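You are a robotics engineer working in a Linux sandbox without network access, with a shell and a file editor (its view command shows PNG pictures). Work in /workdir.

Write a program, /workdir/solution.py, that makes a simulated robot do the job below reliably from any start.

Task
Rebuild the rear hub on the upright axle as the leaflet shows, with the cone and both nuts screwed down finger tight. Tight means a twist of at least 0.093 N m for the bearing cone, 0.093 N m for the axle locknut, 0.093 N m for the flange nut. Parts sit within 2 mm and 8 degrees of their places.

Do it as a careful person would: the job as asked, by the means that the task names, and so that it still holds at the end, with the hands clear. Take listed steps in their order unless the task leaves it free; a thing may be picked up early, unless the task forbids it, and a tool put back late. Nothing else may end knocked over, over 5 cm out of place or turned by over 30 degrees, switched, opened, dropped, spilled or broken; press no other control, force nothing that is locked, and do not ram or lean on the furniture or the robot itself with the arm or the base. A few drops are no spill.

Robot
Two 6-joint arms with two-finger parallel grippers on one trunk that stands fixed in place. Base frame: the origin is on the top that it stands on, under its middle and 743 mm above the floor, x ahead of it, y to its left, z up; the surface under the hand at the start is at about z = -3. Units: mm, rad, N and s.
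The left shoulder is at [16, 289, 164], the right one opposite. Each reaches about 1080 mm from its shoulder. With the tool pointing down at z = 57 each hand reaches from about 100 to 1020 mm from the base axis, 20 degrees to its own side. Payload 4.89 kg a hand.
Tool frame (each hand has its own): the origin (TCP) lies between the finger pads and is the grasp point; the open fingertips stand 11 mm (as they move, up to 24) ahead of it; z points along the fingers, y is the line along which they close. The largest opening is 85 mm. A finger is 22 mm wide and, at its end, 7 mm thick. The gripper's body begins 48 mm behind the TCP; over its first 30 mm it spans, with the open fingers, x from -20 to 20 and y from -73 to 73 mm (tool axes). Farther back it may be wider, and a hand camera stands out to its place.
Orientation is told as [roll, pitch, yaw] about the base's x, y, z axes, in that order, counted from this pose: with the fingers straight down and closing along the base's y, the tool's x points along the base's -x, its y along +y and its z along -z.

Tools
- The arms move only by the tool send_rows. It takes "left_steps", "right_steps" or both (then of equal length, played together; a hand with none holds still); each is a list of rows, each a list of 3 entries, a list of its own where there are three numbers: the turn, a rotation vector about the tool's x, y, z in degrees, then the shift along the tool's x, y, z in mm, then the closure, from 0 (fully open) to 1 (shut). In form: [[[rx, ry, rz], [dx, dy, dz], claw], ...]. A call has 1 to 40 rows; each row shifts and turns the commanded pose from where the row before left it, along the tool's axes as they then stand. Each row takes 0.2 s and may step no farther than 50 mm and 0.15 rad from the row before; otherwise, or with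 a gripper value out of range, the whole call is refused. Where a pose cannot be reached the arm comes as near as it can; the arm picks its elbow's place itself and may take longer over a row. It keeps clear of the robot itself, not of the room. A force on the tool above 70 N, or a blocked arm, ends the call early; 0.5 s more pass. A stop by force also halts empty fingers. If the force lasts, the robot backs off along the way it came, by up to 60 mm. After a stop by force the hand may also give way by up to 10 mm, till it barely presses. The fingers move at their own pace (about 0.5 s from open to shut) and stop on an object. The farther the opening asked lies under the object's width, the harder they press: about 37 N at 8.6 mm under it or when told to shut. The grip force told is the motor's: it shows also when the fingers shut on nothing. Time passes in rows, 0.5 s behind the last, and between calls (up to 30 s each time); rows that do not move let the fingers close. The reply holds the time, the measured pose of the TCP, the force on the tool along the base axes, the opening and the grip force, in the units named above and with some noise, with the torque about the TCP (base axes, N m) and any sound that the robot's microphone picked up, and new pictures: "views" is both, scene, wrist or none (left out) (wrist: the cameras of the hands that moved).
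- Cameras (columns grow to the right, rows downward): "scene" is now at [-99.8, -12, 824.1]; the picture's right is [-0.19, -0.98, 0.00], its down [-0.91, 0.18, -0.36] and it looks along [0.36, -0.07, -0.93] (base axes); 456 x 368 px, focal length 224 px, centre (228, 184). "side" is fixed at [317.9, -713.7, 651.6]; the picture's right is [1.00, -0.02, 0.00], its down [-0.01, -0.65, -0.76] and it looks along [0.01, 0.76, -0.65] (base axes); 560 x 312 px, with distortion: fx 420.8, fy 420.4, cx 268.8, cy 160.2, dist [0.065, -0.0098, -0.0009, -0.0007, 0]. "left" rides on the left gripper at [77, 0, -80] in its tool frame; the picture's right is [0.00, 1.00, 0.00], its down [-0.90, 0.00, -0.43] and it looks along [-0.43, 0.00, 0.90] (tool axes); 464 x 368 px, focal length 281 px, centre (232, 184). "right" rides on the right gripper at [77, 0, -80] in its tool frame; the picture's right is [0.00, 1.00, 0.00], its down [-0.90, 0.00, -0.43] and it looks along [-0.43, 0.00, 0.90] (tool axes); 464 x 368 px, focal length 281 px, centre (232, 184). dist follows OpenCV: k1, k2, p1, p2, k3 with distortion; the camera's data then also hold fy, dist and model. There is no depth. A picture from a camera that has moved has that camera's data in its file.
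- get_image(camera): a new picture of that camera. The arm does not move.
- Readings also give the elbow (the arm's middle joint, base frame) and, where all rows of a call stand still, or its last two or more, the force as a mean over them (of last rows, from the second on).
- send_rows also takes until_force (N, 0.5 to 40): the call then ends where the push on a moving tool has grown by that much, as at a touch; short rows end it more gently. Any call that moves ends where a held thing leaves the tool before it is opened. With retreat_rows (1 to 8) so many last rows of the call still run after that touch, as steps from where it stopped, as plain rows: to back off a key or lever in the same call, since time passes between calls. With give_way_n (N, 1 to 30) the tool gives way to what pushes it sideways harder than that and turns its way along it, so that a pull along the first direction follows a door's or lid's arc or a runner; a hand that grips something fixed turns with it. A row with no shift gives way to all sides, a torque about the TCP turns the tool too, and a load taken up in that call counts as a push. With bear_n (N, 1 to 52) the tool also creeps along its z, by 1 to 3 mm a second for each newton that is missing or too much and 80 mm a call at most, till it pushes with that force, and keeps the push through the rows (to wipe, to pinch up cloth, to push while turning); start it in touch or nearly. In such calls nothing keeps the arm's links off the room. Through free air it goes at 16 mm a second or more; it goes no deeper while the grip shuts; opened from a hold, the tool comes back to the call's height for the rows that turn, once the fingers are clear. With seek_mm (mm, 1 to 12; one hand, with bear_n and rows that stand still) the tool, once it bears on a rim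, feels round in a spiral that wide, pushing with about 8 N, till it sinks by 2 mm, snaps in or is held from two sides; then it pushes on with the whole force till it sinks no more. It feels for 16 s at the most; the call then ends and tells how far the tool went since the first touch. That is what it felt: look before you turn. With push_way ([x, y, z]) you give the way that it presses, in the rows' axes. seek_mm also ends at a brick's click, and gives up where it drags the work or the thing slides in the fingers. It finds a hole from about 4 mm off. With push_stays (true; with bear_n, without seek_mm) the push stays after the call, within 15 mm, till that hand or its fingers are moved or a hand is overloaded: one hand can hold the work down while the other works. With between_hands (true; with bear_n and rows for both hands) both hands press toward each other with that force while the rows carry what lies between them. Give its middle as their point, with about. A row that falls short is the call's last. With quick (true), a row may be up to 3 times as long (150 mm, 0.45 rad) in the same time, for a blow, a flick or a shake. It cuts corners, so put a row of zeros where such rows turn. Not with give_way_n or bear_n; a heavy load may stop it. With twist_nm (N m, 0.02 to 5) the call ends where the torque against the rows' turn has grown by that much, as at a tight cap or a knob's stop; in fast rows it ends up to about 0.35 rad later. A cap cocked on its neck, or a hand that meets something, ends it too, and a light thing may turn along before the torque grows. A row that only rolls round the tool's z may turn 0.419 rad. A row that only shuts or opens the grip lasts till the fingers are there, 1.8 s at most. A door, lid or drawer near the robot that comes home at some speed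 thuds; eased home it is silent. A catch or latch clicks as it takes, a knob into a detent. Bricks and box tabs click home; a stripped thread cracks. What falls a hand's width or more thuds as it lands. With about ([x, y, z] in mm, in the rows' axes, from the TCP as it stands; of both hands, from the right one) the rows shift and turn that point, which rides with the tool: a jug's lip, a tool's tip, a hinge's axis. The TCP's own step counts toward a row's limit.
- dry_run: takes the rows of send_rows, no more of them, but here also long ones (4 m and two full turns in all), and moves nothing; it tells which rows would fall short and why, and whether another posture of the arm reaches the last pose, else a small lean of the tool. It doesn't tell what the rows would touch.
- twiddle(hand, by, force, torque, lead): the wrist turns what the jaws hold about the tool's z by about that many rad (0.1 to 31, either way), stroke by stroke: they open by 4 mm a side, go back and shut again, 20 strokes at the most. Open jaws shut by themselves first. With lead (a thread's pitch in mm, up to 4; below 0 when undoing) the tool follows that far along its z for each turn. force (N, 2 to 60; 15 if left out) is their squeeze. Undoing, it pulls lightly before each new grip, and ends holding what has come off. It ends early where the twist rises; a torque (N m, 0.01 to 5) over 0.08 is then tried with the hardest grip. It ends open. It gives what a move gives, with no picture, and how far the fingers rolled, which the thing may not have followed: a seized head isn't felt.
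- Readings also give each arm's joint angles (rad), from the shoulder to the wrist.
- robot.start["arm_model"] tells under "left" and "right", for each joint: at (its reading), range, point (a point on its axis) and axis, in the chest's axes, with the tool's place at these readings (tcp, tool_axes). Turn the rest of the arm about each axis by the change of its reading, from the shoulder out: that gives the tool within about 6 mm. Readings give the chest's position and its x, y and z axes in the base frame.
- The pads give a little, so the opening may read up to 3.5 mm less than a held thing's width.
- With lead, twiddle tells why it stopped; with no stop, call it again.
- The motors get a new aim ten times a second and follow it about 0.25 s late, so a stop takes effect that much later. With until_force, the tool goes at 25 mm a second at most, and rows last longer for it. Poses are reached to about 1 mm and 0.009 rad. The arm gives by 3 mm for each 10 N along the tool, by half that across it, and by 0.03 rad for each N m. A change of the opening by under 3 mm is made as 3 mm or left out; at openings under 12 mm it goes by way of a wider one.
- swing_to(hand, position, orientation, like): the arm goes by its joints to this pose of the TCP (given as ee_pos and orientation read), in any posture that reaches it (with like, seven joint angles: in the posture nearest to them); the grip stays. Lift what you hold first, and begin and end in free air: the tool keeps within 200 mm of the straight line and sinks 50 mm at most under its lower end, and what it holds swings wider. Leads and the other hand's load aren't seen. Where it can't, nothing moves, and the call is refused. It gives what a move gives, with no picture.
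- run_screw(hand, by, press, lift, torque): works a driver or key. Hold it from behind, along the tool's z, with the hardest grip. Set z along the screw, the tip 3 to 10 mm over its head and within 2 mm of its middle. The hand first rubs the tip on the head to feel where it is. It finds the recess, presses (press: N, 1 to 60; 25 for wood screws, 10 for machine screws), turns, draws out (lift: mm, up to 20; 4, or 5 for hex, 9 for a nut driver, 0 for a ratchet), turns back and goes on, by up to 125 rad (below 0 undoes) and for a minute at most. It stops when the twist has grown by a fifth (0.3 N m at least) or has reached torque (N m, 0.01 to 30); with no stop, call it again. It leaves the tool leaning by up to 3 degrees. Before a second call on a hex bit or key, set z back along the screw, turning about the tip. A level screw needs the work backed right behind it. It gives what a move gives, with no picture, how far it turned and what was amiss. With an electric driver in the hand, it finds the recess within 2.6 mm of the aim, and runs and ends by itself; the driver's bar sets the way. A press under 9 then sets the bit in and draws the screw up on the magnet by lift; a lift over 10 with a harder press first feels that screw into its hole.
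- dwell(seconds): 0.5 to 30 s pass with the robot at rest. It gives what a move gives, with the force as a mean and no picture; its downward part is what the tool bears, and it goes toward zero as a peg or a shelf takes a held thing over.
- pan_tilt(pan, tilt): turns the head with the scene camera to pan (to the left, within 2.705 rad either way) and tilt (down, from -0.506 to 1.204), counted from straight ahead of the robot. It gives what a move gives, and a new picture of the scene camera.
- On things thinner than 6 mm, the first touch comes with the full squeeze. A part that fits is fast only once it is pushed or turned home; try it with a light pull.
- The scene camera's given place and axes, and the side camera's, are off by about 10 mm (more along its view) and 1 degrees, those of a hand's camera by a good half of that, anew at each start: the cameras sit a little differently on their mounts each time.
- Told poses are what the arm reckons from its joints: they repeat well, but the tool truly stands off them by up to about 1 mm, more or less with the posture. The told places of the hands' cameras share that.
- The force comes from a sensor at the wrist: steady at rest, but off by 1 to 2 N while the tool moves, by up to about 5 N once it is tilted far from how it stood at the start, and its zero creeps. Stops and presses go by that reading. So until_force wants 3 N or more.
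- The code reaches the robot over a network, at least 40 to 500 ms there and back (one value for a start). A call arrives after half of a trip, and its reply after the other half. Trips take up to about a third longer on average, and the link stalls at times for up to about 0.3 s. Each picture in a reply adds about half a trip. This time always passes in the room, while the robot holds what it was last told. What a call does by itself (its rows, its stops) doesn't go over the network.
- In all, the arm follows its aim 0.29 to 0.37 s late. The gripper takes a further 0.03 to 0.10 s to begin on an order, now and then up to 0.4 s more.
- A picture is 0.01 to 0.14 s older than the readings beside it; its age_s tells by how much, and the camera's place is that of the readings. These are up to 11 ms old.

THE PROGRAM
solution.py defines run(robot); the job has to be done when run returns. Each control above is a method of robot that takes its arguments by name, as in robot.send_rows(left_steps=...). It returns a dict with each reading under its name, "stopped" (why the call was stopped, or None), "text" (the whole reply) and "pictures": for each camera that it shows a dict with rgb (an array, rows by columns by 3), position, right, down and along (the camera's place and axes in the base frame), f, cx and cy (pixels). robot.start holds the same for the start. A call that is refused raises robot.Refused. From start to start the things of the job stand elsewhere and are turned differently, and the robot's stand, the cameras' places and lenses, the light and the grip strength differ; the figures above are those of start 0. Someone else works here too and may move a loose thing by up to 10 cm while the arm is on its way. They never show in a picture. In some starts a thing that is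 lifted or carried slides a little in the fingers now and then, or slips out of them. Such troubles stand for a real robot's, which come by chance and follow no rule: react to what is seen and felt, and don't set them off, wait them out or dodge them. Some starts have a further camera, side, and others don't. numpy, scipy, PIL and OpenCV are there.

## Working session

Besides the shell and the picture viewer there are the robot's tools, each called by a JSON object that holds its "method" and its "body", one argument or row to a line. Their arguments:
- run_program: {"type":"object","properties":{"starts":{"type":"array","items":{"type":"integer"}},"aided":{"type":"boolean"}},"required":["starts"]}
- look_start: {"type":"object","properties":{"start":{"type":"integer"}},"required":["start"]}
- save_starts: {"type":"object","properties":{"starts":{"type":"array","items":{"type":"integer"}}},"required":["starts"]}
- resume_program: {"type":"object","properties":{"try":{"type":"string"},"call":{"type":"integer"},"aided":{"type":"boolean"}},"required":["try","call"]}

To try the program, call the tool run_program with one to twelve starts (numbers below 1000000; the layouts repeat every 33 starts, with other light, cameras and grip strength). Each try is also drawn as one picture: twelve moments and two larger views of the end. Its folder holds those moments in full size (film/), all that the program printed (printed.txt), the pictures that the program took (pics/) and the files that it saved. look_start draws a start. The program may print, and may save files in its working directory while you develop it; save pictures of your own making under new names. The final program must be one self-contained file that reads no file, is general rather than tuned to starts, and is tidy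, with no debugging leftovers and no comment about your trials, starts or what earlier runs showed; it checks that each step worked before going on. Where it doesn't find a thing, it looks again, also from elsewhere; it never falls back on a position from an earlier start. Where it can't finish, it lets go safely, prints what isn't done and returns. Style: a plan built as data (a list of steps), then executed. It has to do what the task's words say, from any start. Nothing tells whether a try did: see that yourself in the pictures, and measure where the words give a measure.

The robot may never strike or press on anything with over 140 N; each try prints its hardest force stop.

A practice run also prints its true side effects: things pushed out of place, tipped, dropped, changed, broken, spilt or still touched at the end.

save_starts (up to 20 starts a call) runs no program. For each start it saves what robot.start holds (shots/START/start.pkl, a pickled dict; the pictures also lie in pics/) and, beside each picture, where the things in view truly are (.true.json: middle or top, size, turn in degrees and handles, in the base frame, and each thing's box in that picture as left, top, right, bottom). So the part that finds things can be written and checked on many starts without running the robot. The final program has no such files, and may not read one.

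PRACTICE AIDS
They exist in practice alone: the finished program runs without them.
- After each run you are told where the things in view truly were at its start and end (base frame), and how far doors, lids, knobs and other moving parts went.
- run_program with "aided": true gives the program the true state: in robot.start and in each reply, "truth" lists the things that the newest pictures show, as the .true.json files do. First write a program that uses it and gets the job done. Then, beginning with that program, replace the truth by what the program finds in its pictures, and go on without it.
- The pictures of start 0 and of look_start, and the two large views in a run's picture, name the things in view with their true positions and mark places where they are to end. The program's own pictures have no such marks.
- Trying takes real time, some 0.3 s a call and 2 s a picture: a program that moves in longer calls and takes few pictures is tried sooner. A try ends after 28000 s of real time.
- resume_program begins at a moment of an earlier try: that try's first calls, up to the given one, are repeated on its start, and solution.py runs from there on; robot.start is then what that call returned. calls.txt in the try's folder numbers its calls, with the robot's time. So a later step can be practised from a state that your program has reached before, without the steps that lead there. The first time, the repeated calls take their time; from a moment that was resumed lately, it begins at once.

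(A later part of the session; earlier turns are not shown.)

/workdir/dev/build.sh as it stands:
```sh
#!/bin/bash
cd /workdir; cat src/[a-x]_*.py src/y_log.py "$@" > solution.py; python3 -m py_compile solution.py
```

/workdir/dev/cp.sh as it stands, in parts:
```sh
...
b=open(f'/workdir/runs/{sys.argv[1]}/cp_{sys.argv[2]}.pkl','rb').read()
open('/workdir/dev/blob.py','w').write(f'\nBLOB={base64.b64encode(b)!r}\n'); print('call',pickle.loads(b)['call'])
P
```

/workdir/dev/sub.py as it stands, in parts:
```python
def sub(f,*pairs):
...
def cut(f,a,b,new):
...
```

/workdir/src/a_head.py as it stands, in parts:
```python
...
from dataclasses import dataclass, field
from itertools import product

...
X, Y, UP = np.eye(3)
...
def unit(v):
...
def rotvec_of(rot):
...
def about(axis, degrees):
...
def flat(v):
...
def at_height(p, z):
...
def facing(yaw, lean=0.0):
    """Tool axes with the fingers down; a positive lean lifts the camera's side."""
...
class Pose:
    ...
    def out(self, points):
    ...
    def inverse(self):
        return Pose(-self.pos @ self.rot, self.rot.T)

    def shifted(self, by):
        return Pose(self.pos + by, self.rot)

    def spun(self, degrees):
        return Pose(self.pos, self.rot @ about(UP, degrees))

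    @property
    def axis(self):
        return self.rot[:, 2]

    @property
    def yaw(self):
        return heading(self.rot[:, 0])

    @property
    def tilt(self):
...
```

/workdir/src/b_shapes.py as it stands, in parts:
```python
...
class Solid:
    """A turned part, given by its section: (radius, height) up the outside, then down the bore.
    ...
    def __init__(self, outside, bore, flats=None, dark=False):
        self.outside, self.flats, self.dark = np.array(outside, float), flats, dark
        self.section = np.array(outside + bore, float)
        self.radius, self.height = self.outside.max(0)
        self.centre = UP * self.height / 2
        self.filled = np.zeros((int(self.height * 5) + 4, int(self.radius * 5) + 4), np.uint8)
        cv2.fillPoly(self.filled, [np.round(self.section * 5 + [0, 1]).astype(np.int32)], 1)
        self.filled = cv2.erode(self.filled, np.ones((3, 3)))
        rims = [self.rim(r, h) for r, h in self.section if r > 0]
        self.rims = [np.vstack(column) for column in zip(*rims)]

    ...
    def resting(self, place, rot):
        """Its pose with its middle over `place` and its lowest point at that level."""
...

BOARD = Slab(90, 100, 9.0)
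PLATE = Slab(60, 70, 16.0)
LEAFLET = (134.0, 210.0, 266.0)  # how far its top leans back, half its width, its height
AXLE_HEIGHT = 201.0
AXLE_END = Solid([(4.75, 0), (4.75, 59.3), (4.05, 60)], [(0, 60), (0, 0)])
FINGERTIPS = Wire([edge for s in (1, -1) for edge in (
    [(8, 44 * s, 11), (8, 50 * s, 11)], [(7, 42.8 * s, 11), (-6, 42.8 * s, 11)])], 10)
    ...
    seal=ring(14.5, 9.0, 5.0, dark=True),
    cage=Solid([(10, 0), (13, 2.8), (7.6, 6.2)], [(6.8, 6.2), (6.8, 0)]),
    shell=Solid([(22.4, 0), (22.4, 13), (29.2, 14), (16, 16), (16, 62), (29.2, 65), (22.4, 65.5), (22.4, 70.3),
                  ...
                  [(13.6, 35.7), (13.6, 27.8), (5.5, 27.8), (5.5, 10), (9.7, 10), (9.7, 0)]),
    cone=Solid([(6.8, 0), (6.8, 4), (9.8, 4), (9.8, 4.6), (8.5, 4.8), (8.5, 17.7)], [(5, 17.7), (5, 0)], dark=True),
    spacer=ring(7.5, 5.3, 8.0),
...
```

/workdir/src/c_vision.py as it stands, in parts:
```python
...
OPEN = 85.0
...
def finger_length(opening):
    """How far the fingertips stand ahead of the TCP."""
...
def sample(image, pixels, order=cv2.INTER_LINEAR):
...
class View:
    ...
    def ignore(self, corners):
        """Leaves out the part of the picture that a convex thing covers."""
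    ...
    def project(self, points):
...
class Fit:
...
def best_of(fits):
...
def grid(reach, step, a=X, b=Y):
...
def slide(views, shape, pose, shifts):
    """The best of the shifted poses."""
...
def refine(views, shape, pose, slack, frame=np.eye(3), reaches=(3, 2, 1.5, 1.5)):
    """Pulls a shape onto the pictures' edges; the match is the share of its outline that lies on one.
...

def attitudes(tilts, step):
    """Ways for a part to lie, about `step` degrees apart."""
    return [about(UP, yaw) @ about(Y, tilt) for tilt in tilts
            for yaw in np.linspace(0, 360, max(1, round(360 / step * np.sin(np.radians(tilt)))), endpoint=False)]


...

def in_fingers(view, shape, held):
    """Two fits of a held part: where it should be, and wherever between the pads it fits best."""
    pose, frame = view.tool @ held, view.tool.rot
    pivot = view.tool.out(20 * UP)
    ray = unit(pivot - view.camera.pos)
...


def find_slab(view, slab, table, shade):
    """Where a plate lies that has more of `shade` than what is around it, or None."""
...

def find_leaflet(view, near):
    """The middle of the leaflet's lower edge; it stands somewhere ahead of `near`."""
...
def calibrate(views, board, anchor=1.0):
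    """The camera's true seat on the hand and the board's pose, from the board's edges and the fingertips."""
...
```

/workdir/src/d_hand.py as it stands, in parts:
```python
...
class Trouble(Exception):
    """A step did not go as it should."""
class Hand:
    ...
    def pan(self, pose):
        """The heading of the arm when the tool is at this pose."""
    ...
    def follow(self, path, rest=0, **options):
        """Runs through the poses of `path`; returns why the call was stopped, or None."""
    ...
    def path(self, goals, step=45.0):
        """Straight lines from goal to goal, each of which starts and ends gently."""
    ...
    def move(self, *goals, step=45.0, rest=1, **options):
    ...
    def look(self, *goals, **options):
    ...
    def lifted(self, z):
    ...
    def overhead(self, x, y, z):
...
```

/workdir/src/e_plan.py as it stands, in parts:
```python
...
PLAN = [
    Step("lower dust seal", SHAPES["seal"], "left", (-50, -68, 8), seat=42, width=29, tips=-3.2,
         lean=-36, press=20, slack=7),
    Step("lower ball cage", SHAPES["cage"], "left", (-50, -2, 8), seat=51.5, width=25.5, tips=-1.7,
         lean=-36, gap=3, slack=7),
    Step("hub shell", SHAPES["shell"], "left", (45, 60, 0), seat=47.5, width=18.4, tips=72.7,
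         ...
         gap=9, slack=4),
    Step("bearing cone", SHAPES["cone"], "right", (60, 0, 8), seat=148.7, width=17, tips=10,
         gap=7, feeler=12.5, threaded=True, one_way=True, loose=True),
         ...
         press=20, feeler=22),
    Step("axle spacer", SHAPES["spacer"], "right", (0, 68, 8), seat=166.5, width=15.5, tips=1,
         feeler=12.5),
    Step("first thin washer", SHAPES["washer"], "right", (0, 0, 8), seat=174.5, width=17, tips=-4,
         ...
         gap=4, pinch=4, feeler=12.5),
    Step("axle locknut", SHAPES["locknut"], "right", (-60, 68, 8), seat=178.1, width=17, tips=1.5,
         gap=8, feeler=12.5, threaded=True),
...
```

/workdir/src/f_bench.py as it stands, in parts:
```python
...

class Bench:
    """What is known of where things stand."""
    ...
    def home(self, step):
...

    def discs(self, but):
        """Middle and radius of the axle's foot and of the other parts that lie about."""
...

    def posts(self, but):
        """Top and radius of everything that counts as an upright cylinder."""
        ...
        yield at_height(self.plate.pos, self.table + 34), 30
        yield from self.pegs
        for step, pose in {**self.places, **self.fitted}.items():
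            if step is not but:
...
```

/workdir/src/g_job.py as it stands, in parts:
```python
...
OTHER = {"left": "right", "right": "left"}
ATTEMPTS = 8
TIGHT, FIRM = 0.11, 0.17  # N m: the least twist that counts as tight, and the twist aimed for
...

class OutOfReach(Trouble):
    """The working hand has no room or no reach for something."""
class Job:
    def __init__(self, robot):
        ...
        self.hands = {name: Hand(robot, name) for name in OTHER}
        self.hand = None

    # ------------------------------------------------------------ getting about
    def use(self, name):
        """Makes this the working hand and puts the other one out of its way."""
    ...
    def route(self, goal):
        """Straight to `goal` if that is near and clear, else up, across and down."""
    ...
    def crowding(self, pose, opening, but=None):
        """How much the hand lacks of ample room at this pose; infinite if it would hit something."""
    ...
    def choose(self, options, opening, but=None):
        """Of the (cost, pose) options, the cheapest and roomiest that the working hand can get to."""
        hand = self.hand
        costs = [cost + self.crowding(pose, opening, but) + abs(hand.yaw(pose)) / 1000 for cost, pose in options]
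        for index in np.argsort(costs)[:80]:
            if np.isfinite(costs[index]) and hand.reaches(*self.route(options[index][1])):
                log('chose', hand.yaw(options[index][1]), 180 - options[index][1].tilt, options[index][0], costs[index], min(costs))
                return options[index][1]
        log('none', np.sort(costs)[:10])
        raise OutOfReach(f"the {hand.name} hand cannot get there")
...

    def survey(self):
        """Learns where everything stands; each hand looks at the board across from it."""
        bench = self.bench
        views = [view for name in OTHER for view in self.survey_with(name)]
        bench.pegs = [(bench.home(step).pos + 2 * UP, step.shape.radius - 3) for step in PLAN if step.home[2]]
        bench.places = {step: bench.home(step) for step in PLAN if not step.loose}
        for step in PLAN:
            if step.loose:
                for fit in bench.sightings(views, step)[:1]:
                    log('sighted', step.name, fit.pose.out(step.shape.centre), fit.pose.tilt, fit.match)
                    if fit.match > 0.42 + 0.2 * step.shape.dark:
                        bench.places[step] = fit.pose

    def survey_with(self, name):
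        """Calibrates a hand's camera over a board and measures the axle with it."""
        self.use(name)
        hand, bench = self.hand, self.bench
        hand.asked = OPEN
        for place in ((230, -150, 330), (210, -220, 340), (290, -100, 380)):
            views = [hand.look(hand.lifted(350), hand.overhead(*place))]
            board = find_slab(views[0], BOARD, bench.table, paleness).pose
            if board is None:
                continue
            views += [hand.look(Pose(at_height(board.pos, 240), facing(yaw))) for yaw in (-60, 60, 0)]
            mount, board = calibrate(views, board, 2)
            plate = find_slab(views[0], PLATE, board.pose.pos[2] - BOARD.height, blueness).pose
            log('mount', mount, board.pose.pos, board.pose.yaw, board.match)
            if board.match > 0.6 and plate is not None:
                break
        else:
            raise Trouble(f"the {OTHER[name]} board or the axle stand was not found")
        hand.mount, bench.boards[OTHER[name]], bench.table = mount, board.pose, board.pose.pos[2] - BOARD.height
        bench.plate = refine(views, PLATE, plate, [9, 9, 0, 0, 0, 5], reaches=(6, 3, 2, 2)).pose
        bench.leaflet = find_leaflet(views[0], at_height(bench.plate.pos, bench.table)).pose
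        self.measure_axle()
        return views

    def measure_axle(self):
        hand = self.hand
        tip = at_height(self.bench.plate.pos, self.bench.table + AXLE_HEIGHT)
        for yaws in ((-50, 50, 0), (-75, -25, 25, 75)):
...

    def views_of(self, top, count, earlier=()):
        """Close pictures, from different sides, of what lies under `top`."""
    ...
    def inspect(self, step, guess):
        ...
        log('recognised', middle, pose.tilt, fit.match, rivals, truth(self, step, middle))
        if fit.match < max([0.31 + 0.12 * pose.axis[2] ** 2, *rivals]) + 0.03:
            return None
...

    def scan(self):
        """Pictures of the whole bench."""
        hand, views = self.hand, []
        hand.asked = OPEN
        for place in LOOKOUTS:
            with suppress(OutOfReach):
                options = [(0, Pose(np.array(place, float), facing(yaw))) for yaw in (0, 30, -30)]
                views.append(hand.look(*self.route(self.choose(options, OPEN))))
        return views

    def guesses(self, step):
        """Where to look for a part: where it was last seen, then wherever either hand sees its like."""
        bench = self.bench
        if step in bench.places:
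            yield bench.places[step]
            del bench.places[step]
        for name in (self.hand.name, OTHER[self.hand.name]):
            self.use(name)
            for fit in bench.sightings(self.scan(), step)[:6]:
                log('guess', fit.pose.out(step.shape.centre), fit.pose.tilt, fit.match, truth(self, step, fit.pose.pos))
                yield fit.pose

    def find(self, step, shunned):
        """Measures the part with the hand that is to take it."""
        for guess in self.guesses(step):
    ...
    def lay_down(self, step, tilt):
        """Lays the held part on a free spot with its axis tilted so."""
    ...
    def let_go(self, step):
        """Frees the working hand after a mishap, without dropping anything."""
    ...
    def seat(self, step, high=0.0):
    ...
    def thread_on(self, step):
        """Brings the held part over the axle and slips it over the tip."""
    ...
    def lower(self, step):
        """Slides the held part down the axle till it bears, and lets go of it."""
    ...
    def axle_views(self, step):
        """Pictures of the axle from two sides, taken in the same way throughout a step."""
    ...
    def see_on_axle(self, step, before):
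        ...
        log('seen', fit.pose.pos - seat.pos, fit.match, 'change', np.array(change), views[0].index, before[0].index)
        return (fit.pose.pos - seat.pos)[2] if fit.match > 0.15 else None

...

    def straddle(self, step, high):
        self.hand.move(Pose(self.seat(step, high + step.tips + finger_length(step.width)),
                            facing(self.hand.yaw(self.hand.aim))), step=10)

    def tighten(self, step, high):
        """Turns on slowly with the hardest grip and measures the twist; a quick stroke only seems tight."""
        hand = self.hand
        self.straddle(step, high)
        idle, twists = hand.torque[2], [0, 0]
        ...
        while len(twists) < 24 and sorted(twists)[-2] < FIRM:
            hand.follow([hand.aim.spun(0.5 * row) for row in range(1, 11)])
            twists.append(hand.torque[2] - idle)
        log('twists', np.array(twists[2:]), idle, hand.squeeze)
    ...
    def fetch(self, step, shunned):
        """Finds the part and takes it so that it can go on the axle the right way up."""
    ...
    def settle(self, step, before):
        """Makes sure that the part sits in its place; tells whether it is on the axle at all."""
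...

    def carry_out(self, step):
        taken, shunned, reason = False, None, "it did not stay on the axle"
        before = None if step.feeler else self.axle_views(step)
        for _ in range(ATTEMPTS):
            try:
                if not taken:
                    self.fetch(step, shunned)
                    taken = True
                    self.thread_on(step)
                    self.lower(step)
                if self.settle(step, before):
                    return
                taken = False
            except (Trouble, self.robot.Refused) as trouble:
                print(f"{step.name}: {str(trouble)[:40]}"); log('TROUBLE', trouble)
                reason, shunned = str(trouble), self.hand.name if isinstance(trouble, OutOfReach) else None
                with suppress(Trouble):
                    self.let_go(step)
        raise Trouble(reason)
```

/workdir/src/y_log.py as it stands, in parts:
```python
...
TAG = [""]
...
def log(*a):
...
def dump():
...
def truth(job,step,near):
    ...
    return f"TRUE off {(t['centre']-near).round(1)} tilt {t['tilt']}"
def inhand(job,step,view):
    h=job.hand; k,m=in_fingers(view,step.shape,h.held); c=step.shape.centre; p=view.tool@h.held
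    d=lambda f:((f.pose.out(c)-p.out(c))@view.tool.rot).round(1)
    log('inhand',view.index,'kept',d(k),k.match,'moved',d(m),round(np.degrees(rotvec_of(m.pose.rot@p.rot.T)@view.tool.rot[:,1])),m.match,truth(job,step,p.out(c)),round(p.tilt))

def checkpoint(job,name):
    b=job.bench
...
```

```bash
cd /workdir && cat > /tmp/e.py <<'P'
import sys; sys.path.insert(0,'/workdir/dev')
from sub import *
sub('src/b_shapes.py',
'cage=Solid([(10, 0), (13, 2.8), (7.6, 6.2)], [(6.8, 6.2), (6.8, 0)]),','cage=Solid([(6.7, 0), (13, 3.4), (6.7, 6.2)], []),',
'cone=Solid([(6.8, 0), (6.8, 4), (9.8, 4), (9.8, 4.6), (8.5, 4.8), (8.5, 17.7)], [(5, 17.7), (5, 0)], dark=True)','cone=Solid([(6.5, 0), (6.5, 3.2), (9.8, 3.2), (8.5, 4.2), (8.5, 17)], [(5, 17), (5, 0)], dark=True)',
'''        self.centre = UP * self.height / 2
''','''        self.centre = UP * self.height / 2
        # The most that it can be tilted at rest: a flat ring falls over and is the same on both faces.
        self.steepest = 45 if self.height < self.radius / 2 else 180
''',
'''AXLE_END = Solid([(4.75, 0), (4.75, 59.3), (4.05, 60)], [(0, 60), (0, 0)])
''','',
'''BOARD = Slab''','''def axle_end(length):
    return Solid([(4.75, 0), (4.75, length - 0.7), (4.05, length)], [(0, length), (0, 0)])


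BOARD = Slab''')
sub('src/e_plan.py','seat=148.7, width=17, tips=10,','seat=149.4, width=17, tips=7.5,',
'''width=15.5, tips=1,
         feeler''','''width=15.5, tips=-3,
         gap=3, feeler''','width=17, tips=1.5,','width=17, tips=-3,')
v='src/c_vision.py'
cut(v,'def in_fingers','def find_slab','')
cut(v,'def attitudes','def find_slab','''def attitudes(shape, tilts, step):
    """Ways for a part to lie, about `step` degrees apart."""
    return [about(UP, yaw) @ about(Y, tilt) for tilt in tilts if tilt <= shape.steepest
            for yaw in np.linspace(0, 360, max(1, round(360 / step * np.sin(np.radians(tilt)))), endpoint=False)]


def blots(views, earlier, radius, level, dark, known):
    """Places where something of this size stands out, with how plainly; `known` discs are left out.

    It stands out from the `earlier` pictures of the same views if there are any, else from what is around it.
    """
    step = 2.0
    places = np.dstack(np.meshgrid(np.arange(-60, 760, step), np.arange(-700, 700, step), level))
    total, count = np.zeros((2, *places.shape[:2]))
    unknown = np.ones(total.shape, bool)
    for middle, reach in known:
        unknown &= np.linalg.norm(flat(places - middle), axis=2) > reach + 2

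    def from_above(view):
        return 16 * np.sqrt(sample(view.rgb, view.project(places)))

    for view, old in zip_longest(views, earlier):
        top = from_above(view)
        usual = from_above(old) if old else cv2.medianBlur(top.astype(np.uint8), int(4.5 * radius / step) | 1)
        darker = usual - top
        odd = np.clip((darker if dark else np.abs(darker)).max(2) / 40, 0, 1) * unknown
        clear = ndimage.minimum_filter(sample(view.clear, view.project(places)), int(2 * radius / step)) > 0.99
        weight = clear * (300 / np.linalg.norm(places - view.camera.pos, axis=2)) ** 2
        inner, outer = (cv2.GaussianBlur(odd, (0, 0), share * radius / step) for share in (0.6, 1.6))
        total, count = total + weight * (inner - outer), count + weight
    score = total / (count + 0.1)
    peaks = (score == ndimage.maximum_filter(score, int(2 * radius / step))) & (score > 0.04)
    order = np.argsort(-score[peaks])[:30]
    return list(zip(places[peaks][order], score[peaks][order]))


def sightings(views, shape, table, places):
    """Rough poses of this shape at the (place, plainness) pairs as seen from afar, the likeliest first."""
    shifts = np.vstack([grid(2 + shape.size / 3, 1 + shape.size / 40) + z * UP for z in (0, 4.5, 9, 17)])
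    fits = []
    for place, plainness in places:
        patch = place + grid(shape.size, shape.size)
        seeing = [view for view in views if sample(view.clear, view.project(patch)[None]).min() > 0]
        seeing = sorted(seeing, key=lambda view: np.linalg.norm(view.camera.pos - place))[:3]
        if seeing:
            fit = best_of(slide(seeing, shape, shape.resting(at_height(place, table), rot), shifts)
                          for rot in attitudes(shape, (0, 18, 90, 180), 30))
            fits.append(Fit(fit.pose, fit.match + plainness / 2 - 0.1 / len(seeing)))
    return sorted(fits, key=lambda fit: -fit.match)


def recognise(views, shape, near, table):
    """The pose of a part that lies near a place in whatever way, from close pictures."""
    shifts = np.vstack([grid(4 + shape.radius / 4, 1.2) + z * UP for z in np.arange(0, 22, 1.5)])
    rough = [slide(views, shape, shape.resting(at_height(near, table), rot), shifts)
             for rot in attitudes(shape, range(0, 181, 18), 20)]
    tried = [rough[0], rough[-1], *sorted(rough[1:-1], key=lambda fit: -fit.match)[:10]]
    spins = range(0, 60, 15) if shape.flats else [0]
    return best_of(refine(views, shape, fit.pose.spun(spin), [2, 2, 2, 8, 8, 8], reaches=(4, 3, 2, 1.5))
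                   for fit in tried for spin in spins)


''')
sub('src/a_head.py','import product','import product, zip_longest')
sub('src/b_shapes.py','''        self.centre = UP * self.height / 2
''','''        self.centre, self.size = UP * self.height / 2, max(self.radius, (self.radius + self.height / 2) / 2)
''')
b='src/f_bench.py'
sub(b,'''class Bench:''','''# Top and radius of the robot's own parts that stand on the table: the mast, the arms' bases and parked shoulders.
ROBOT_POSTS = [((15, 0, 15), 60), ((15, 0, 190), 42), ((-50, 0, 900), 40)] + [
    ((x, side * y, z), radius) for side in (1, -1) for x, y, z, radius in ((60, 420, 235, 70), (-40, 325, 600, 70))]


class Bench:''',
'''        yield from self.pegs
''','''        yield from self.pegs + ROBOT_POSTS
''')
cut(b,'    def discs','    def posts','''    def bare_axle(self):
        """The part of the axle's end that can be seen."""
        return axle_end(min([60] + [AXLE_HEIGHT - step.seat - step.shape.height for step in self.fitted]))

    def sightings(self, step, views, earlier=()):
        """The likeliest poses of the part in these pictures: first where it lies free, then on other things."""
        shape, (depth, half, height) = step.shape, LEAFLET
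        for view in views:
            view.ignore(self.leaflet.out([(up * depth, side * half, up * height) for up in (0, 1) for side in (1, -1)]))
        parts = [(pose.out(other.shape.centre), other.shape.radius)
                 for other, pose in self.places.items() if other is not step]
        free = blots(views, earlier, shape.size, self.table + 5 + shape.height / 2, shape.dark,
                     [(self.plate.pos, 24), *parts, *self.pegs])
        return (sightings(views, shape, self.table, free)[:5]
                + sightings(views, shape, self.table, [(top, 0) for top, _ in self.pegs])[:2])

''')
g='src/g_job.py'
cut(g,'ATTEMPTS','class OutOf','''ATTEMPTS = 10
TIGHT, FIRM = 0.11, 0.17  # N m: the least twist that counts as tight, and the twist aimed for
LOOKOUTS = [(190, 0, 290, 0), (220, 130, 290, 75), (330, 80, 300, 135), (400, 230, 330, 20), (400, 0, 330, 0),
            (400, -230, 330, -20), (220, -130, 290, -75), (330, -80, 300, -110)]  # x, y, z and yaw of the right hand


''')
sub(g,'''        self.hand = None
''','''        self.hand, self.first_scan = None, {}
        self.chosen, self.unlucky = None, []  # the last pose chosen, and those that led to a mishap in this step
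''',
'''        costs = [cost + self.crowding(pose, opening, but) + abs(hand.yaw(pose)) / 1000 for cost, pose in options]
''','''        costs = [cost + self.crowding(pose, opening, but) + abs(hand.yaw(pose)) / 1000
                 + 4 * sum(pose.near(other, 40, 35) for other in self.unlucky) for cost, pose in options]
''',
'''                return options[index][1]
''','''                self.chosen = options[index][1]
                return self.chosen
''')
sub('src/a_head.py','''    @property
    def axis''','''    def near(self, other, distance, degrees):
        return (np.linalg.norm(self.pos - other.pos) < distance
                and np.linalg.norm(rotvec_of(self.rot.T @ other.rot)) < np.radians(degrees))

    @property
    def axis''')
cut(g,'    def survey(self)','    def views_of','''    def survey(self):
        """Learns where everything stands; each hand looks at the board across from it."""
        bench = self.bench
        for name in OTHER:
            self.use(name)
            self.measure_board()
            self.measure_stand()
        bench.pegs = [(bench.home(step).pos + 2 * UP, step.shape.radius - 3) for step in PLAN if step.home[2]]
        bench.places = {step: bench.home(step) for step in PLAN if not step.loose}
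        self.first_scan = self.scan()
        for step in PLAN:
            if step.loose:
                bench.places[step] = best_of(bench.sightings(step, list(self.first_scan.values()))).pose
                log('sighted', step.name, bench.places[step].out(step.shape.centre), bench.places[step].tilt)

    def overviews(self):
        hand = self.hand
        hand.asked = OPEN
        for place in ((230, -150, 330), (210, -220, 340), (290, -100, 380), (200, 0, 380)):
            yield hand.look(hand.lifted(330), hand.overhead(*place))

    def measure_board(self):
        """Calibrates the hand's camera over a board, which also tells where the board and the table's top are."""
        hand, bench = self.hand, self.bench
        for overview in self.overviews():
            board = find_slab(overview, BOARD, bench.table, paleness).pose
            if board is None:
                continue
            views = [hand.look(Pose(at_height(board.pos, 240), facing(yaw))) for yaw in (-60, 60, 0)]
            hand.mount, board = calibrate([overview, *views], board, 2)
            log('mount', hand.mount, board.pose.pos, board.pose.yaw, board.match)
            if board.match > 0.6:
                bench.boards[OTHER[hand.name]], bench.table = board.pose, board.pose.pos[2] - BOARD.height
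                return
        raise Trouble(f"the {OTHER[hand.name]} board was not found")

    def measure_stand(self):
        """Finds the axle's stand, the leaflet behind it and the axle's tip."""
        hand, bench, end = self.hand, self.bench, self.bench.bare_axle()
        for overview in self.overviews():
            plate = find_slab(overview, PLATE, bench.table, blueness).pose
            if plate is None:
                continue
            bench.plate = refine([overview], PLATE, plate, [9, 9, 0, 0, 0, 5], reaches=(6, 3, 2, 2)).pose
            bench.leaflet = bench.leaflet or find_leaflet(overview, at_height(bench.plate.pos, bench.table)).pose
            tip = at_height(bench.plate.pos, bench.table + AXLE_HEIGHT)
            views = [hand.look(Pose(tip + 38 * UP, facing(yaw))) for yaw in (-50, 50, 0)]
            fit = slide(views, end, Pose(tip - end.height * UP), grid(6, 0.4))
            fit = refine(views, end, fit.pose, [2, 2, 2, 0.3, 0.3, 0])
            log('axle', fit.pose.out(end.height * UP), fit.pose.out(end.height * UP) - tip, fit.match)
            if fit.match > 0.4:
                hand.tip = fit.pose.out(end.height * UP)
                return
        raise Trouble("the axle was not found")

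    def check_axle(self, views):
        """Follows the stand if it has been shifted."""
        hand, end, tip = self.hand, self.bench.bare_axle(), self.hand.tip
        fit = slide(views, end, Pose(tip - end.height * UP), grid(4, 0.4))
        fit = refine(views, end, fit.pose, [2, 2, 0, 0, 0, 0], reaches=(2, 1.5, 1.5))
        log('axlecheck', fit.pose.out(end.height * UP) - tip, fit.match)
        if fit.match < 0.3 or np.linalg.norm(flat(fit.pose.pos - tip)) > 1.2:
            self.measure_stand()
            self.hands[OTHER[hand.name]].tip += flat(hand.tip - tip)

''')
sub(g,'''        if fit.match < max([0.31 + 0.12 * pose.axis[2] ** 2, *rivals]) + 0.03:''','''        if fit.match < max([0.35 + 0.08 * pose.axis[2] ** 2, *rivals]) + 0.03 or pose.tilt > shape.steepest:''')
cut(g,'    def scan(self)','    def find(self','''    def scan(self):
        """Pictures of the whole bench, under the names of the hand and the lookout."""
        hand, views = self.hand, {}
        hand.asked = OPEN
        for x, y, z, yaw in LOOKOUTS:
            pose = Pose(np.array([x, -hand.side * y, z]), facing(-hand.side * yaw))
            with suppress(OutOfReach):
                views[hand.name, x, y] = hand.look(*self.route(self.choose([(0, pose)], OPEN)))
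        return views

    def guesses(self, step):
        """Where to look for a part: where it was last seen, where something has turned up, where its like is seen."""
        bench = self.bench
        if step in bench.places:
            yield bench.places[step]
            del bench.places[step]
        for name in ("right", "left"):
            self.use(name)
            views = self.scan()
            for fit in bench.sightings(step, list(views.values()), [self.first_scan.get(key) for key in views]):
                log('guess', fit.pose.out(step.shape.centre), fit.pose.tilt, fit.match)
                yield fit.pose

''')
sub(g,'''if fit.match > 0.15 else None''','''if min(change) > 0.9 else None''')
cut(g,'    def straddle','    def tighten','''    def straddle(self, step, high):
        """Sets the open fingers round the part on the axle, with the wrist free to turn far clockwise."""
        hand = self.hand
        place = self.seat(step, high + max(step.tips, 1.5) + finger_length(step.width))
        rot = facing(hand.pan(hand.aim) + 55)
        hand.move(Pose(hand.aim.pos, rot), Pose(place, rot), step=10)

''')
sub(g,'''            hand.follow([hand.aim.spun(0.5 * row) for row in range(1, 11)])
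''','''            if hand.follow([hand.aim.spun(0.5 * row) for row in range(1, 11)]):
                break
''')
cut(g,'    def carry_out',None,'''    def carry_out(self, step):
        taken, shunned, before, reason = False, None, None, "it did not stay on the axle"
        self.unlucky = []
        for _ in range(ATTEMPTS):
            try:
                if not taken:
                    before = self.axle_views(step)
                    if self.check_axle(before):
                        before = self.axle_views(step)
                    self.fetch(step, shunned)
                    taken = True
                    self.thread_on(step)
                    self.lower(step)
                if self.settle(step, before):
                    return
                taken = False
            except (Trouble, self.robot.Refused) as trouble:
                log('TROUBLE', trouble)
                reason, shunned = str(trouble), self.hand.name if isinstance(trouble, OutOfReach) else None
                self.unlucky.append(self.chosen)
                with suppress(Trouble):
                    self.let_go(step)
        raise Trouble(reason)

''')
sub(g,'''        """Follows the stand if it has been shifted."""''','''        """Follows the stand if it has been shifted; tells whether it has."""''',
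'''        if fit.match < 0.3 or np.linalg.norm(flat(fit.pose.pos - tip)) > 1.2:
            self.measure_stand()
            self.hands[OTHER[hand.name]].tip += flat(hand.tip - tip)
''','''        if fit.match > 0.3 and np.linalg.norm(flat(fit.pose.pos - tip)) < 1.2:
            return False
        self.measure_stand()
        self.hands[OTHER[hand.name]].tip += flat(hand.tip - tip)
        return True
''')
cut('src/y_log.py','def inhand','def checkpoint','''def inhand(job,step,view):
    p=view.tool@job.hand.held
    log('inhand',view.index,truth(job,step,p.out(step.shape.centre)),round(p.tilt))

''')
P
python3 /tmp/e.py; cat > dev/drop.py <<'P'

def run(robot):
  job=Job(robot); rng=np.random.default_rng(int(robot.start['left_ee_pos'][0]*10))
  try:
    TAG[0]='survey'; job.survey(); checkpoint(job,'s')
    for i in rng.permutation(14)[:5]:
        step=PLAN[i]; TAG[0]=step.name; log('=====',step.name)
        dropped=False; shunned=None; job.unlucky=[]
        for k in range(5):
            try:
                job.fetch(step,shunned); h=job.hand
                if not dropped:
                    h.move(h.lifted(rng.uniform(120,250))); h.asked=step.width+6; h.held=None
                    h.follow([h.aim.shifted(12*j*unit(flat(h.tip-h.aim.pos))) for j in range(1,5)]); dropped=True; log('DROPPED'); continue
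                options = [(0, Pose(job.seat(step, step.gap), about(UP, yaw)) @ h.held.inverse()) for yaw in range(0, 360, 15)]
                over = job.choose(options, step.width + 16, step).shifted((AXLE_HEIGHT - step.seat - step.gap + 20) * UP)
                inhand(job,step,h.look(*job.route(over))); log('RECOVERED',k); job.lay_down(step,0); break
            except (Trouble,robot.Refused) as t:
                log('TROUBLE',t); shunned=job.hand.name if isinstance(t,OutOfReach) else None; job.unlucky.append(job.chosen)
                with suppress(Trouble): job.let_go(step)
                if 'not found' in str(t): print('lost',step.name); break
        else: print('failed',step.name)
  except Trouble as e: print('GAVE UP',e)
  finally: dump()
P
dev/build.sh dev/drop.py
```

```text
(no output)
```

{"method": "run_program", "body": {
  "starts": [6,10,12,17,18,23],
  "aided": true
}}

```text
start 6: the program ran to its end; ended at 136 s after 27 calls; force stops 0; side effects: none; picture: runs/028_start6/film.png
truly, at the start (base frame, mm): hub shell middle [330.0, 239.0, 41.0], turned -88.0 degrees; freehub body middle [169.0, 161.0, 10.0], turned 138.0 degrees; wide shim middle [235.0, 246.0, 10.0], turned -88.0 degrees; ball cage middle [237.0, 174.0, 12.0], turned -88.0 degrees; dust seal middle [239.0, 108.0, 12.0], turned -88.0 degrees; ball cage middle [358.0, -161.0, 12.0], turned -89.0 degrees; dust seal middle [360.0, -297.0, 12.0], turned -89.0 degrees; axle spacer middle [298.0, -162.0, 13.0], turned -89.0 degrees; thin washer middle [299.0, -230.0, 10.0], turned -89.0 degrees; thin washer middle [300.0, -298.0, 10.0], turned -89.0 degrees; serrated washer middle [239.0, -231.0, 10.0], turned -89.0 degrees; bearing cone middle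 [175.0, -213.0, 1.0], turned -165.0 degrees; axle locknut middle [238.0, -163.0, 12.0], turned -89.0 degrees; flange nut middle [240.0, -299.0, 15.0], turned -89.0 degrees; hub leaflet middle [554.0, -26.0, 125.0], turned -87.0 degrees; club jersey middle [418.0, -519.0, 27.0], its own corners (two of the hem, then the upper outer ends) [[338.0, -517.0, -6.0], [413.0, -496.0, -7.0], [438.0, -617.0, -7.0], [355.0, -448.0, -5.0]], the middle of its top edge [512.0, -568.0, -6.0], 17% lying open
truly, at the end (base frame, mm): hub shell middle [330.0, 239.0, 41.0], turned -88.0 degrees; freehub body middle [169.0, 161.0, 10.0], turned 138.0 degrees; wide shim middle [235.0, 246.0, 10.0], turned -88.0 degrees; ball cage middle [237.0, 174.0, 12.0], turned -88.0 degrees; dust seal middle [239.0, 108.0, 12.0], turned -88.0 degrees; ball cage middle [358.0, -161.0, 12.0], turned -89.0 degrees; dust seal middle [360.0, -297.0, 12.0], turned -89.0 degrees; axle spacer middle [298.0, -162.0, 13.0], turned -89.0 degrees; thin washer middle [299.0, -230.0, 10.0], turned -89.0 degrees; thin washer middle [300.0, -298.0, 10.0], turned -89.0 degrees; serrated washer middle [239.0, -231.0, 10.0], turned -89.0 degrees; bearing cone middle [175.0, -213.0, 1.0], turned -165.0 degrees; axle locknut middle [238.0, -163.0, 12.0], turned -89.0 degrees; flange nut middle [240.0, -299.0, 15.0], turned -89.0 degrees; hub leaflet middle [586.0, -24.0, 125.0], turned -91.0 degrees; shell board middle [287.0, 177.0, 2.0], turned -88.0 degrees
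GAVE UP the left board was not found

start 10: the program ran to its end; ended at 478 s after 177 calls; force stops 0; side effects: none; picture: runs/028_start10/film.png
truly, at the start (base frame, mm): hub shell middle [361.0, 242.0, 47.0], turned -86.0 degrees; freehub body middle [170.0, 62.0, 16.0], turned 69.0 degrees; wide shim middle [265.0, 246.0, 16.0], turned -86.0 degrees; ball cage middle [270.0, 174.0, 18.0], turned -86.0 degrees; dust seal middle [275.0, 108.0, 18.0], turned -86.0 degrees; ball cage middle [375.0, -168.0, 18.0], turned -87.0 degrees; dust seal middle [381.0, -304.0, 18.0], turned -87.0 degrees; axle spacer middle [315.0, -171.0, 19.0], turned -87.0 degrees; thin washer middle [318.0, -239.0, 16.0], turned -87.0 degrees; thin washer middle [321.0, -307.0, 16.0], turned -87.0 degrees; serrated washer middle [258.0, -242.0, 16.0], turned -87.0 degrees; bearing cone middle [192.0, -271.0, 7.0], turned 6.0 degrees; axle locknut middle [255.0, -174.0, 18.0], turned -87.0 degrees; flange nut middle [261.0, -310.0, 21.0], turned -87.0 degrees; hub leaflet middle [554.0, -61.0, 131.0], turned -89.0 degrees; club jersey middle [426.0, -535.0, 34.0], its own corners (two of the hem, then the upper outer ends) [[345.0, -531.0, 0.0], [421.0, -513.0, 0.0], [443.0, -634.0, -1.0], [365.0, -463.0, 1.0]], the middle of its top edge [518.0, -588.0, 0.0], 17% lying open
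truly, at the end (base frame, mm): hub shell middle [361.0, 242.0, 47.0], turned -86.0 degrees; freehub body middle [170.0, 62.0, 16.0], turned 69.0 degrees; wide shim middle [140.0, 151.0, -1.0], turned -170.0 degrees; ball cage middle [270.0, 174.0, 18.0], turned -86.0 degrees; dust seal middle [170.0, -151.0, 1.0], turned 111.0 degrees; ball cage middle [375.0, -168.0, 18.0], turned -87.0 degrees; dust seal middle [381.0, -304.0, 18.0], turned -87.0 degrees; axle spacer middle [315.0, -171.0, 19.0], turned -87.0 degrees; thin washer middle [318.0, -239.0, 16.0], turned -87.0 degrees; thin washer middle [141.0, -89.0, -1.0], turned -90.0 degrees; serrated washer middle [258.0, -242.0, 16.0], turned -87.0 degrees; bearing cone middle [192.0, -271.0, 7.0], turned 6.0 degrees; axle locknut middle [255.0, -174.0, 18.0], turned -87.0 degrees; flange nut middle [200.0, -61.0, 4.0], turned -60.0 degrees; axle stand middle [310.0, -46.0, 99.0], turned -90.0 degrees; nut board middle [318.0, -239.0, 8.0], turned -87.0 degrees
failed serrated washer

start 12: the program ran to its end; ended at 1438 s after 481 calls; force stops 0; side effects: none; picture: runs/028_start12/film.png
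truly, at the start (base frame, mm): hub shell middle [337.0, 321.0, 44.0], turned -83.0 degrees; freehub body middle [215.0, 95.0, 13.0], turned 88.0 degrees; wide shim middle [242.0, 319.0, 13.0], turned -83.0 degrees; ball cage middle [251.0, 248.0, 16.0], turned -83.0 degrees; dust seal middle [259.0, 183.0, 15.0], turned -83.0 degrees; ball cage middle [396.0, -86.0, 16.0], turned -84.0 degrees; dust seal middle [409.0, -221.0, 15.0], turned -84.0 degrees; axle spacer middle [336.0, -92.0, 16.0], turned -84.0 degrees; thin washer middle [343.0, -160.0, 13.0], turned -84.0 degrees; thin washer middle [350.0, -227.0, 13.0], turned -84.0 degrees; serrated washer middle [283.0, -166.0, 14.0], turned -84.0 degrees; bearing cone middle [241.0, -188.0, 4.0], turned 156.0 degrees; axle locknut middle [276.0, -98.0, 15.0], turned -84.0 degrees; flange nut middle [290.0, -233.0, 18.0], turned -84.0 degrees; hub leaflet middle [608.0, 34.0, 128.0], turned -81.0 degrees; nut board middle [343.0, -160.0, 5.0], turned -84.0 degrees
truly, at the end (base frame, mm): 
failed axle locknut
failed bearing cone

start 17: the program ran to its end; ended at 707 s after 309 calls; force stops 0; side effects: none; picture: runs/028_start17/film.png
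truly, at the start (base frame, mm): hub shell middle [352.0, 274.0, 48.0], turned -85.0 degrees; freehub body middle [327.0, 97.0, 22.0], turned 178.0 degrees; wide shim middle [257.0, 275.0, 17.0], turned -85.0 degrees; ball cage middle [263.0, 204.0, 19.0], turned -85.0 degrees; dust seal middle [269.0, 138.0, 18.0], turned -85.0 degrees; ball cage middle [349.0, -135.0, 19.0], turned -81.0 degrees; dust seal middle [369.0, -269.0, 18.0], turned -81.0 degrees; axle spacer middle [289.0, -144.0, 20.0], turned -81.0 degrees; thin washer middle [299.0, -211.0, 17.0], turned -81.0 degrees; thin washer middle [309.0, -278.0, 17.0], turned -81.0 degrees; serrated washer middle [240.0, -220.0, 17.0], turned -81.0 degrees; bearing cone middle [200.0, -240.0, 8.0], turned -86.0 degrees; axle locknut middle [230.0, -153.0, 19.0], turned -81.0 degrees; flange nut middle [250.0, -287.0, 21.0], turned -81.0 degrees; club jersey middle [481.0, -478.0, 34.0], its own corners (two of the hem, then the upper outer ends) [[400.0, -480.0, 0.0], [474.0, -456.0, 0.0], [506.0, -575.0, 0.0], [415.0, -411.0, 2.0]], the middle of its top edge [577.0, -522.0, 0.0], 17% lying open; hub leaflet middle [541.0, -19.0, 131.0], turned -84.0 degrees
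truly, at the end (base frame, mm): hub shell middle [352.0, 274.0, 48.0], turned -85.0 degrees; freehub body middle [327.0, 97.0, 22.0], turned 178.0 degrees; wide shim middle [257.0, 275.0, 17.0], turned -85.0 degrees; ball cage middle [263.0, 204.0, 19.0], turned -85.0 degrees; dust seal middle [139.0, 60.0, 1.0], turned -119.0 degrees; ball cage middle [349.0, -135.0, 19.0], turned -81.0 degrees; dust seal middle [369.0, -269.0, 18.0], turned -81.0 degrees; axle spacer middle [142.0, 1.0, 3.0], turned -69.0 degrees; thin washer middle [141.0, -151.0, 0.0], turned -81.0 degrees; thin washer middle [327.0, -300.0, 9.0], turned -151.0 degrees; serrated washer middle [170.0, -31.0, 0.0], turned -11.0 degrees; bearing cone middle [200.0, -240.0, 8.0], turned -86.0 degrees; axle locknut middle [230.0, -153.0, 19.0], turned -81.0 degrees; flange nut middle [250.0, -287.0, 21.0], turned -81.0 degrees; axle stand middle [326.0, 0.0, 99.0], turned -85.0 degrees; shell board middle [313.0, 210.0, 9.0], turned -85.0 degrees

start 18: the program ran to its end; ended at 1963 s after 571 calls; force stops 0; side effects: none; picture: runs/028_start18/film.png
truly, at the start (base frame, mm): hub shell middle [302.0, 393.0, 44.0], turned -84.0 degrees; freehub body middle [176.0, 40.0, 13.0], turned -109.0 degrees; wide shim middle [207.0, 393.0, 13.0], turned -84.0 degrees; ball cage middle [215.0, 321.0, 15.0], turned -84.0 degrees; dust seal middle [222.0, 256.0, 15.0], turned -84.0 degrees; ball cage middle [360.0, -31.0, 15.0], turned -91.0 degrees; dust seal middle [356.0, -167.0, 15.0], turned -91.0 degrees; axle spacer middle [300.0, -29.0, 16.0], turned -91.0 degrees; thin washer middle [298.0, -97.0, 13.0], turned -91.0 degrees; thin washer middle [296.0, -165.0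, 13.0], turned -91.0 degrees; serrated washer middle [238.0, -96.0, 13.0], turned -91.0 degrees; bearing cone middle [442.0, -109.0, 4.0], turned -136.0 degrees; axle locknut middle [240.0, -28.0, 15.0], turned -91.0 degrees; flange nut middle [236.0, -164.0, 18.0], turned -91.0 degrees; hub leaflet middle [533.0, 152.0, 128.0], turned -82.0 degrees; nut board middle [298.0, -97.0, 5.0], turned -91.0 degrees
truly, at the end (base frame, mm): hub shell middle [296.0, 314.0, 34.0], turned -5.0 degrees; freehub body middle [176.0, 40.0, 13.0], turned -109.0 degrees; wide shim middle [207.0, 393.0, 13.0], turned -84.0 degrees; ball cage middle [215.0, 321.0, 15.0], turned -84.0 degrees; dust seal middle [222.0, 256.0, 15.0], turned -84.0 degrees; ball cage middle [140.0, -31.0, -2.0], turned 102.0 degrees; dust seal middle [171.0, -151.0, -2.0], turned -145.0 degrees; axle spacer middle [301.0, -30.0, 16.0], turned -90.0 degrees; thin washer middle [301.0, -98.0, 13.0], turned -91.0 degrees; thin washer middle [290.0, -192.0, 5.0], turned -9.0 degrees; serrated washer middle [241.0, -98.0, 13.0], turned -91.0 degrees; bearing cone middle [442.0, -109.0, 4.0], turned -136.0 degrees; axle locknut middle [241.0, -30.0, 15.0], turned -91.0 degrees; flange nut middle [140.0, -90.0, 1.0], turned -120.0 degrees; nut board middle [301.0, -98.0, 5.0], turned -90.0 degrees; axle stand middle [282.0, 119.0, 96.0], turned -84.0 degrees
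failed flange nut
failed second thin washer
failed upper dust seal
failed upper ball cage
lost hub shell

start 23: the program ran to its end; ended at 973 s after 311 calls; force stops 0; side effects: none; picture: runs/028_start23/film.png
truly, at the start (base frame, mm): hub shell middle [391.0, 215.0, 45.0], turned -102.0 degrees; freehub body middle [145.0, 127.0, 14.0], turned 108.0 degrees; wide shim middle [301.0, 244.0, 14.0], turned -102.0 degrees; ball cage middle [285.0, 174.0, 16.0], turned -102.0 degrees; dust seal middle [271.0, 110.0, 16.0], turned -102.0 degrees; ball cage middle [319.0, -191.0, 16.0], turned -102.0 degrees; dust seal middle [290.0, -324.0, 16.0], turned -102.0 degrees; axle spacer middle [260.0, -179.0, 17.0], turned -102.0 degrees; thin washer middle [246.0, -245.0, 14.0], turned -102.0 degrees; thin washer middle [231.0, -312.0, 14.0], turned -102.0 degrees; serrated washer middle [187.0, -232.0, 14.0], turned -102.0 degrees; bearing cone middle [140.0, -221.0, 5.0], turned -26.0 degrees; axle locknut middle [201.0, -166.0, 16.0], turned -102.0 degrees; flange nut middle [173.0, -299.0, 19.0], turned -102.0 degrees; hub leaflet middle [518.0, -112.0, 129.0], turned -98.0 degrees; club jersey middle [293.0, -542.0, 32.0], its own corners (two of the hem, then the upper outer ends) [[215.0, -520.0, -2.0], [293.0, -518.0, -2.0], [288.0, -641.0, -3.0], [249.0, -458.0, -1.0]], the middle of its top edge [372.0, -613.0, -2.0], 17% lying open
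truly, at the end (base frame, mm): hub shell middle [170.0, 120.0, 36.0], turned -131.0 degrees; freehub body middle [171.0, -30.0, 14.0], turned -85.0 degrees; wide shim middle [139.0, 30.0, -3.0], turned -109.0 degrees; ball cage middle [285.0, 174.0, 16.0], turned -102.0 degrees; dust seal middle [271.0, 109.0, 16.0], turned -102.0 degrees; ball cage middle [319.0, -191.0, 16.0], turned -102.0 degrees; dust seal middle [140.0, -91.0, -1.0], turned -105.0 degrees; axle spacer middle [260.0, -179.0, 17.0], turned -102.0 degrees; thin washer middle [246.0, -245.0, 14.0], turned -102.0 degrees; thin washer middle [231.0, -312.0, 14.0], turned -102.0 degrees; serrated washer middle [187.0, -232.0, 14.0], turned -102.0 degrees; bearing cone middle [380.0, -61.0, 5.0], turned 42.0 degrees; axle locknut middle [138.0, -202.0, -1.0], turned -104.0 degrees; flange nut middle [173.0, -299.0, 19.0], turned -102.0 degrees; axle stand middle [285.0, -39.0, 97.0], turned -102.0 degrees; hub leaflet middle [518.0, -112.0, 129.0], turned -98.0 degrees
```

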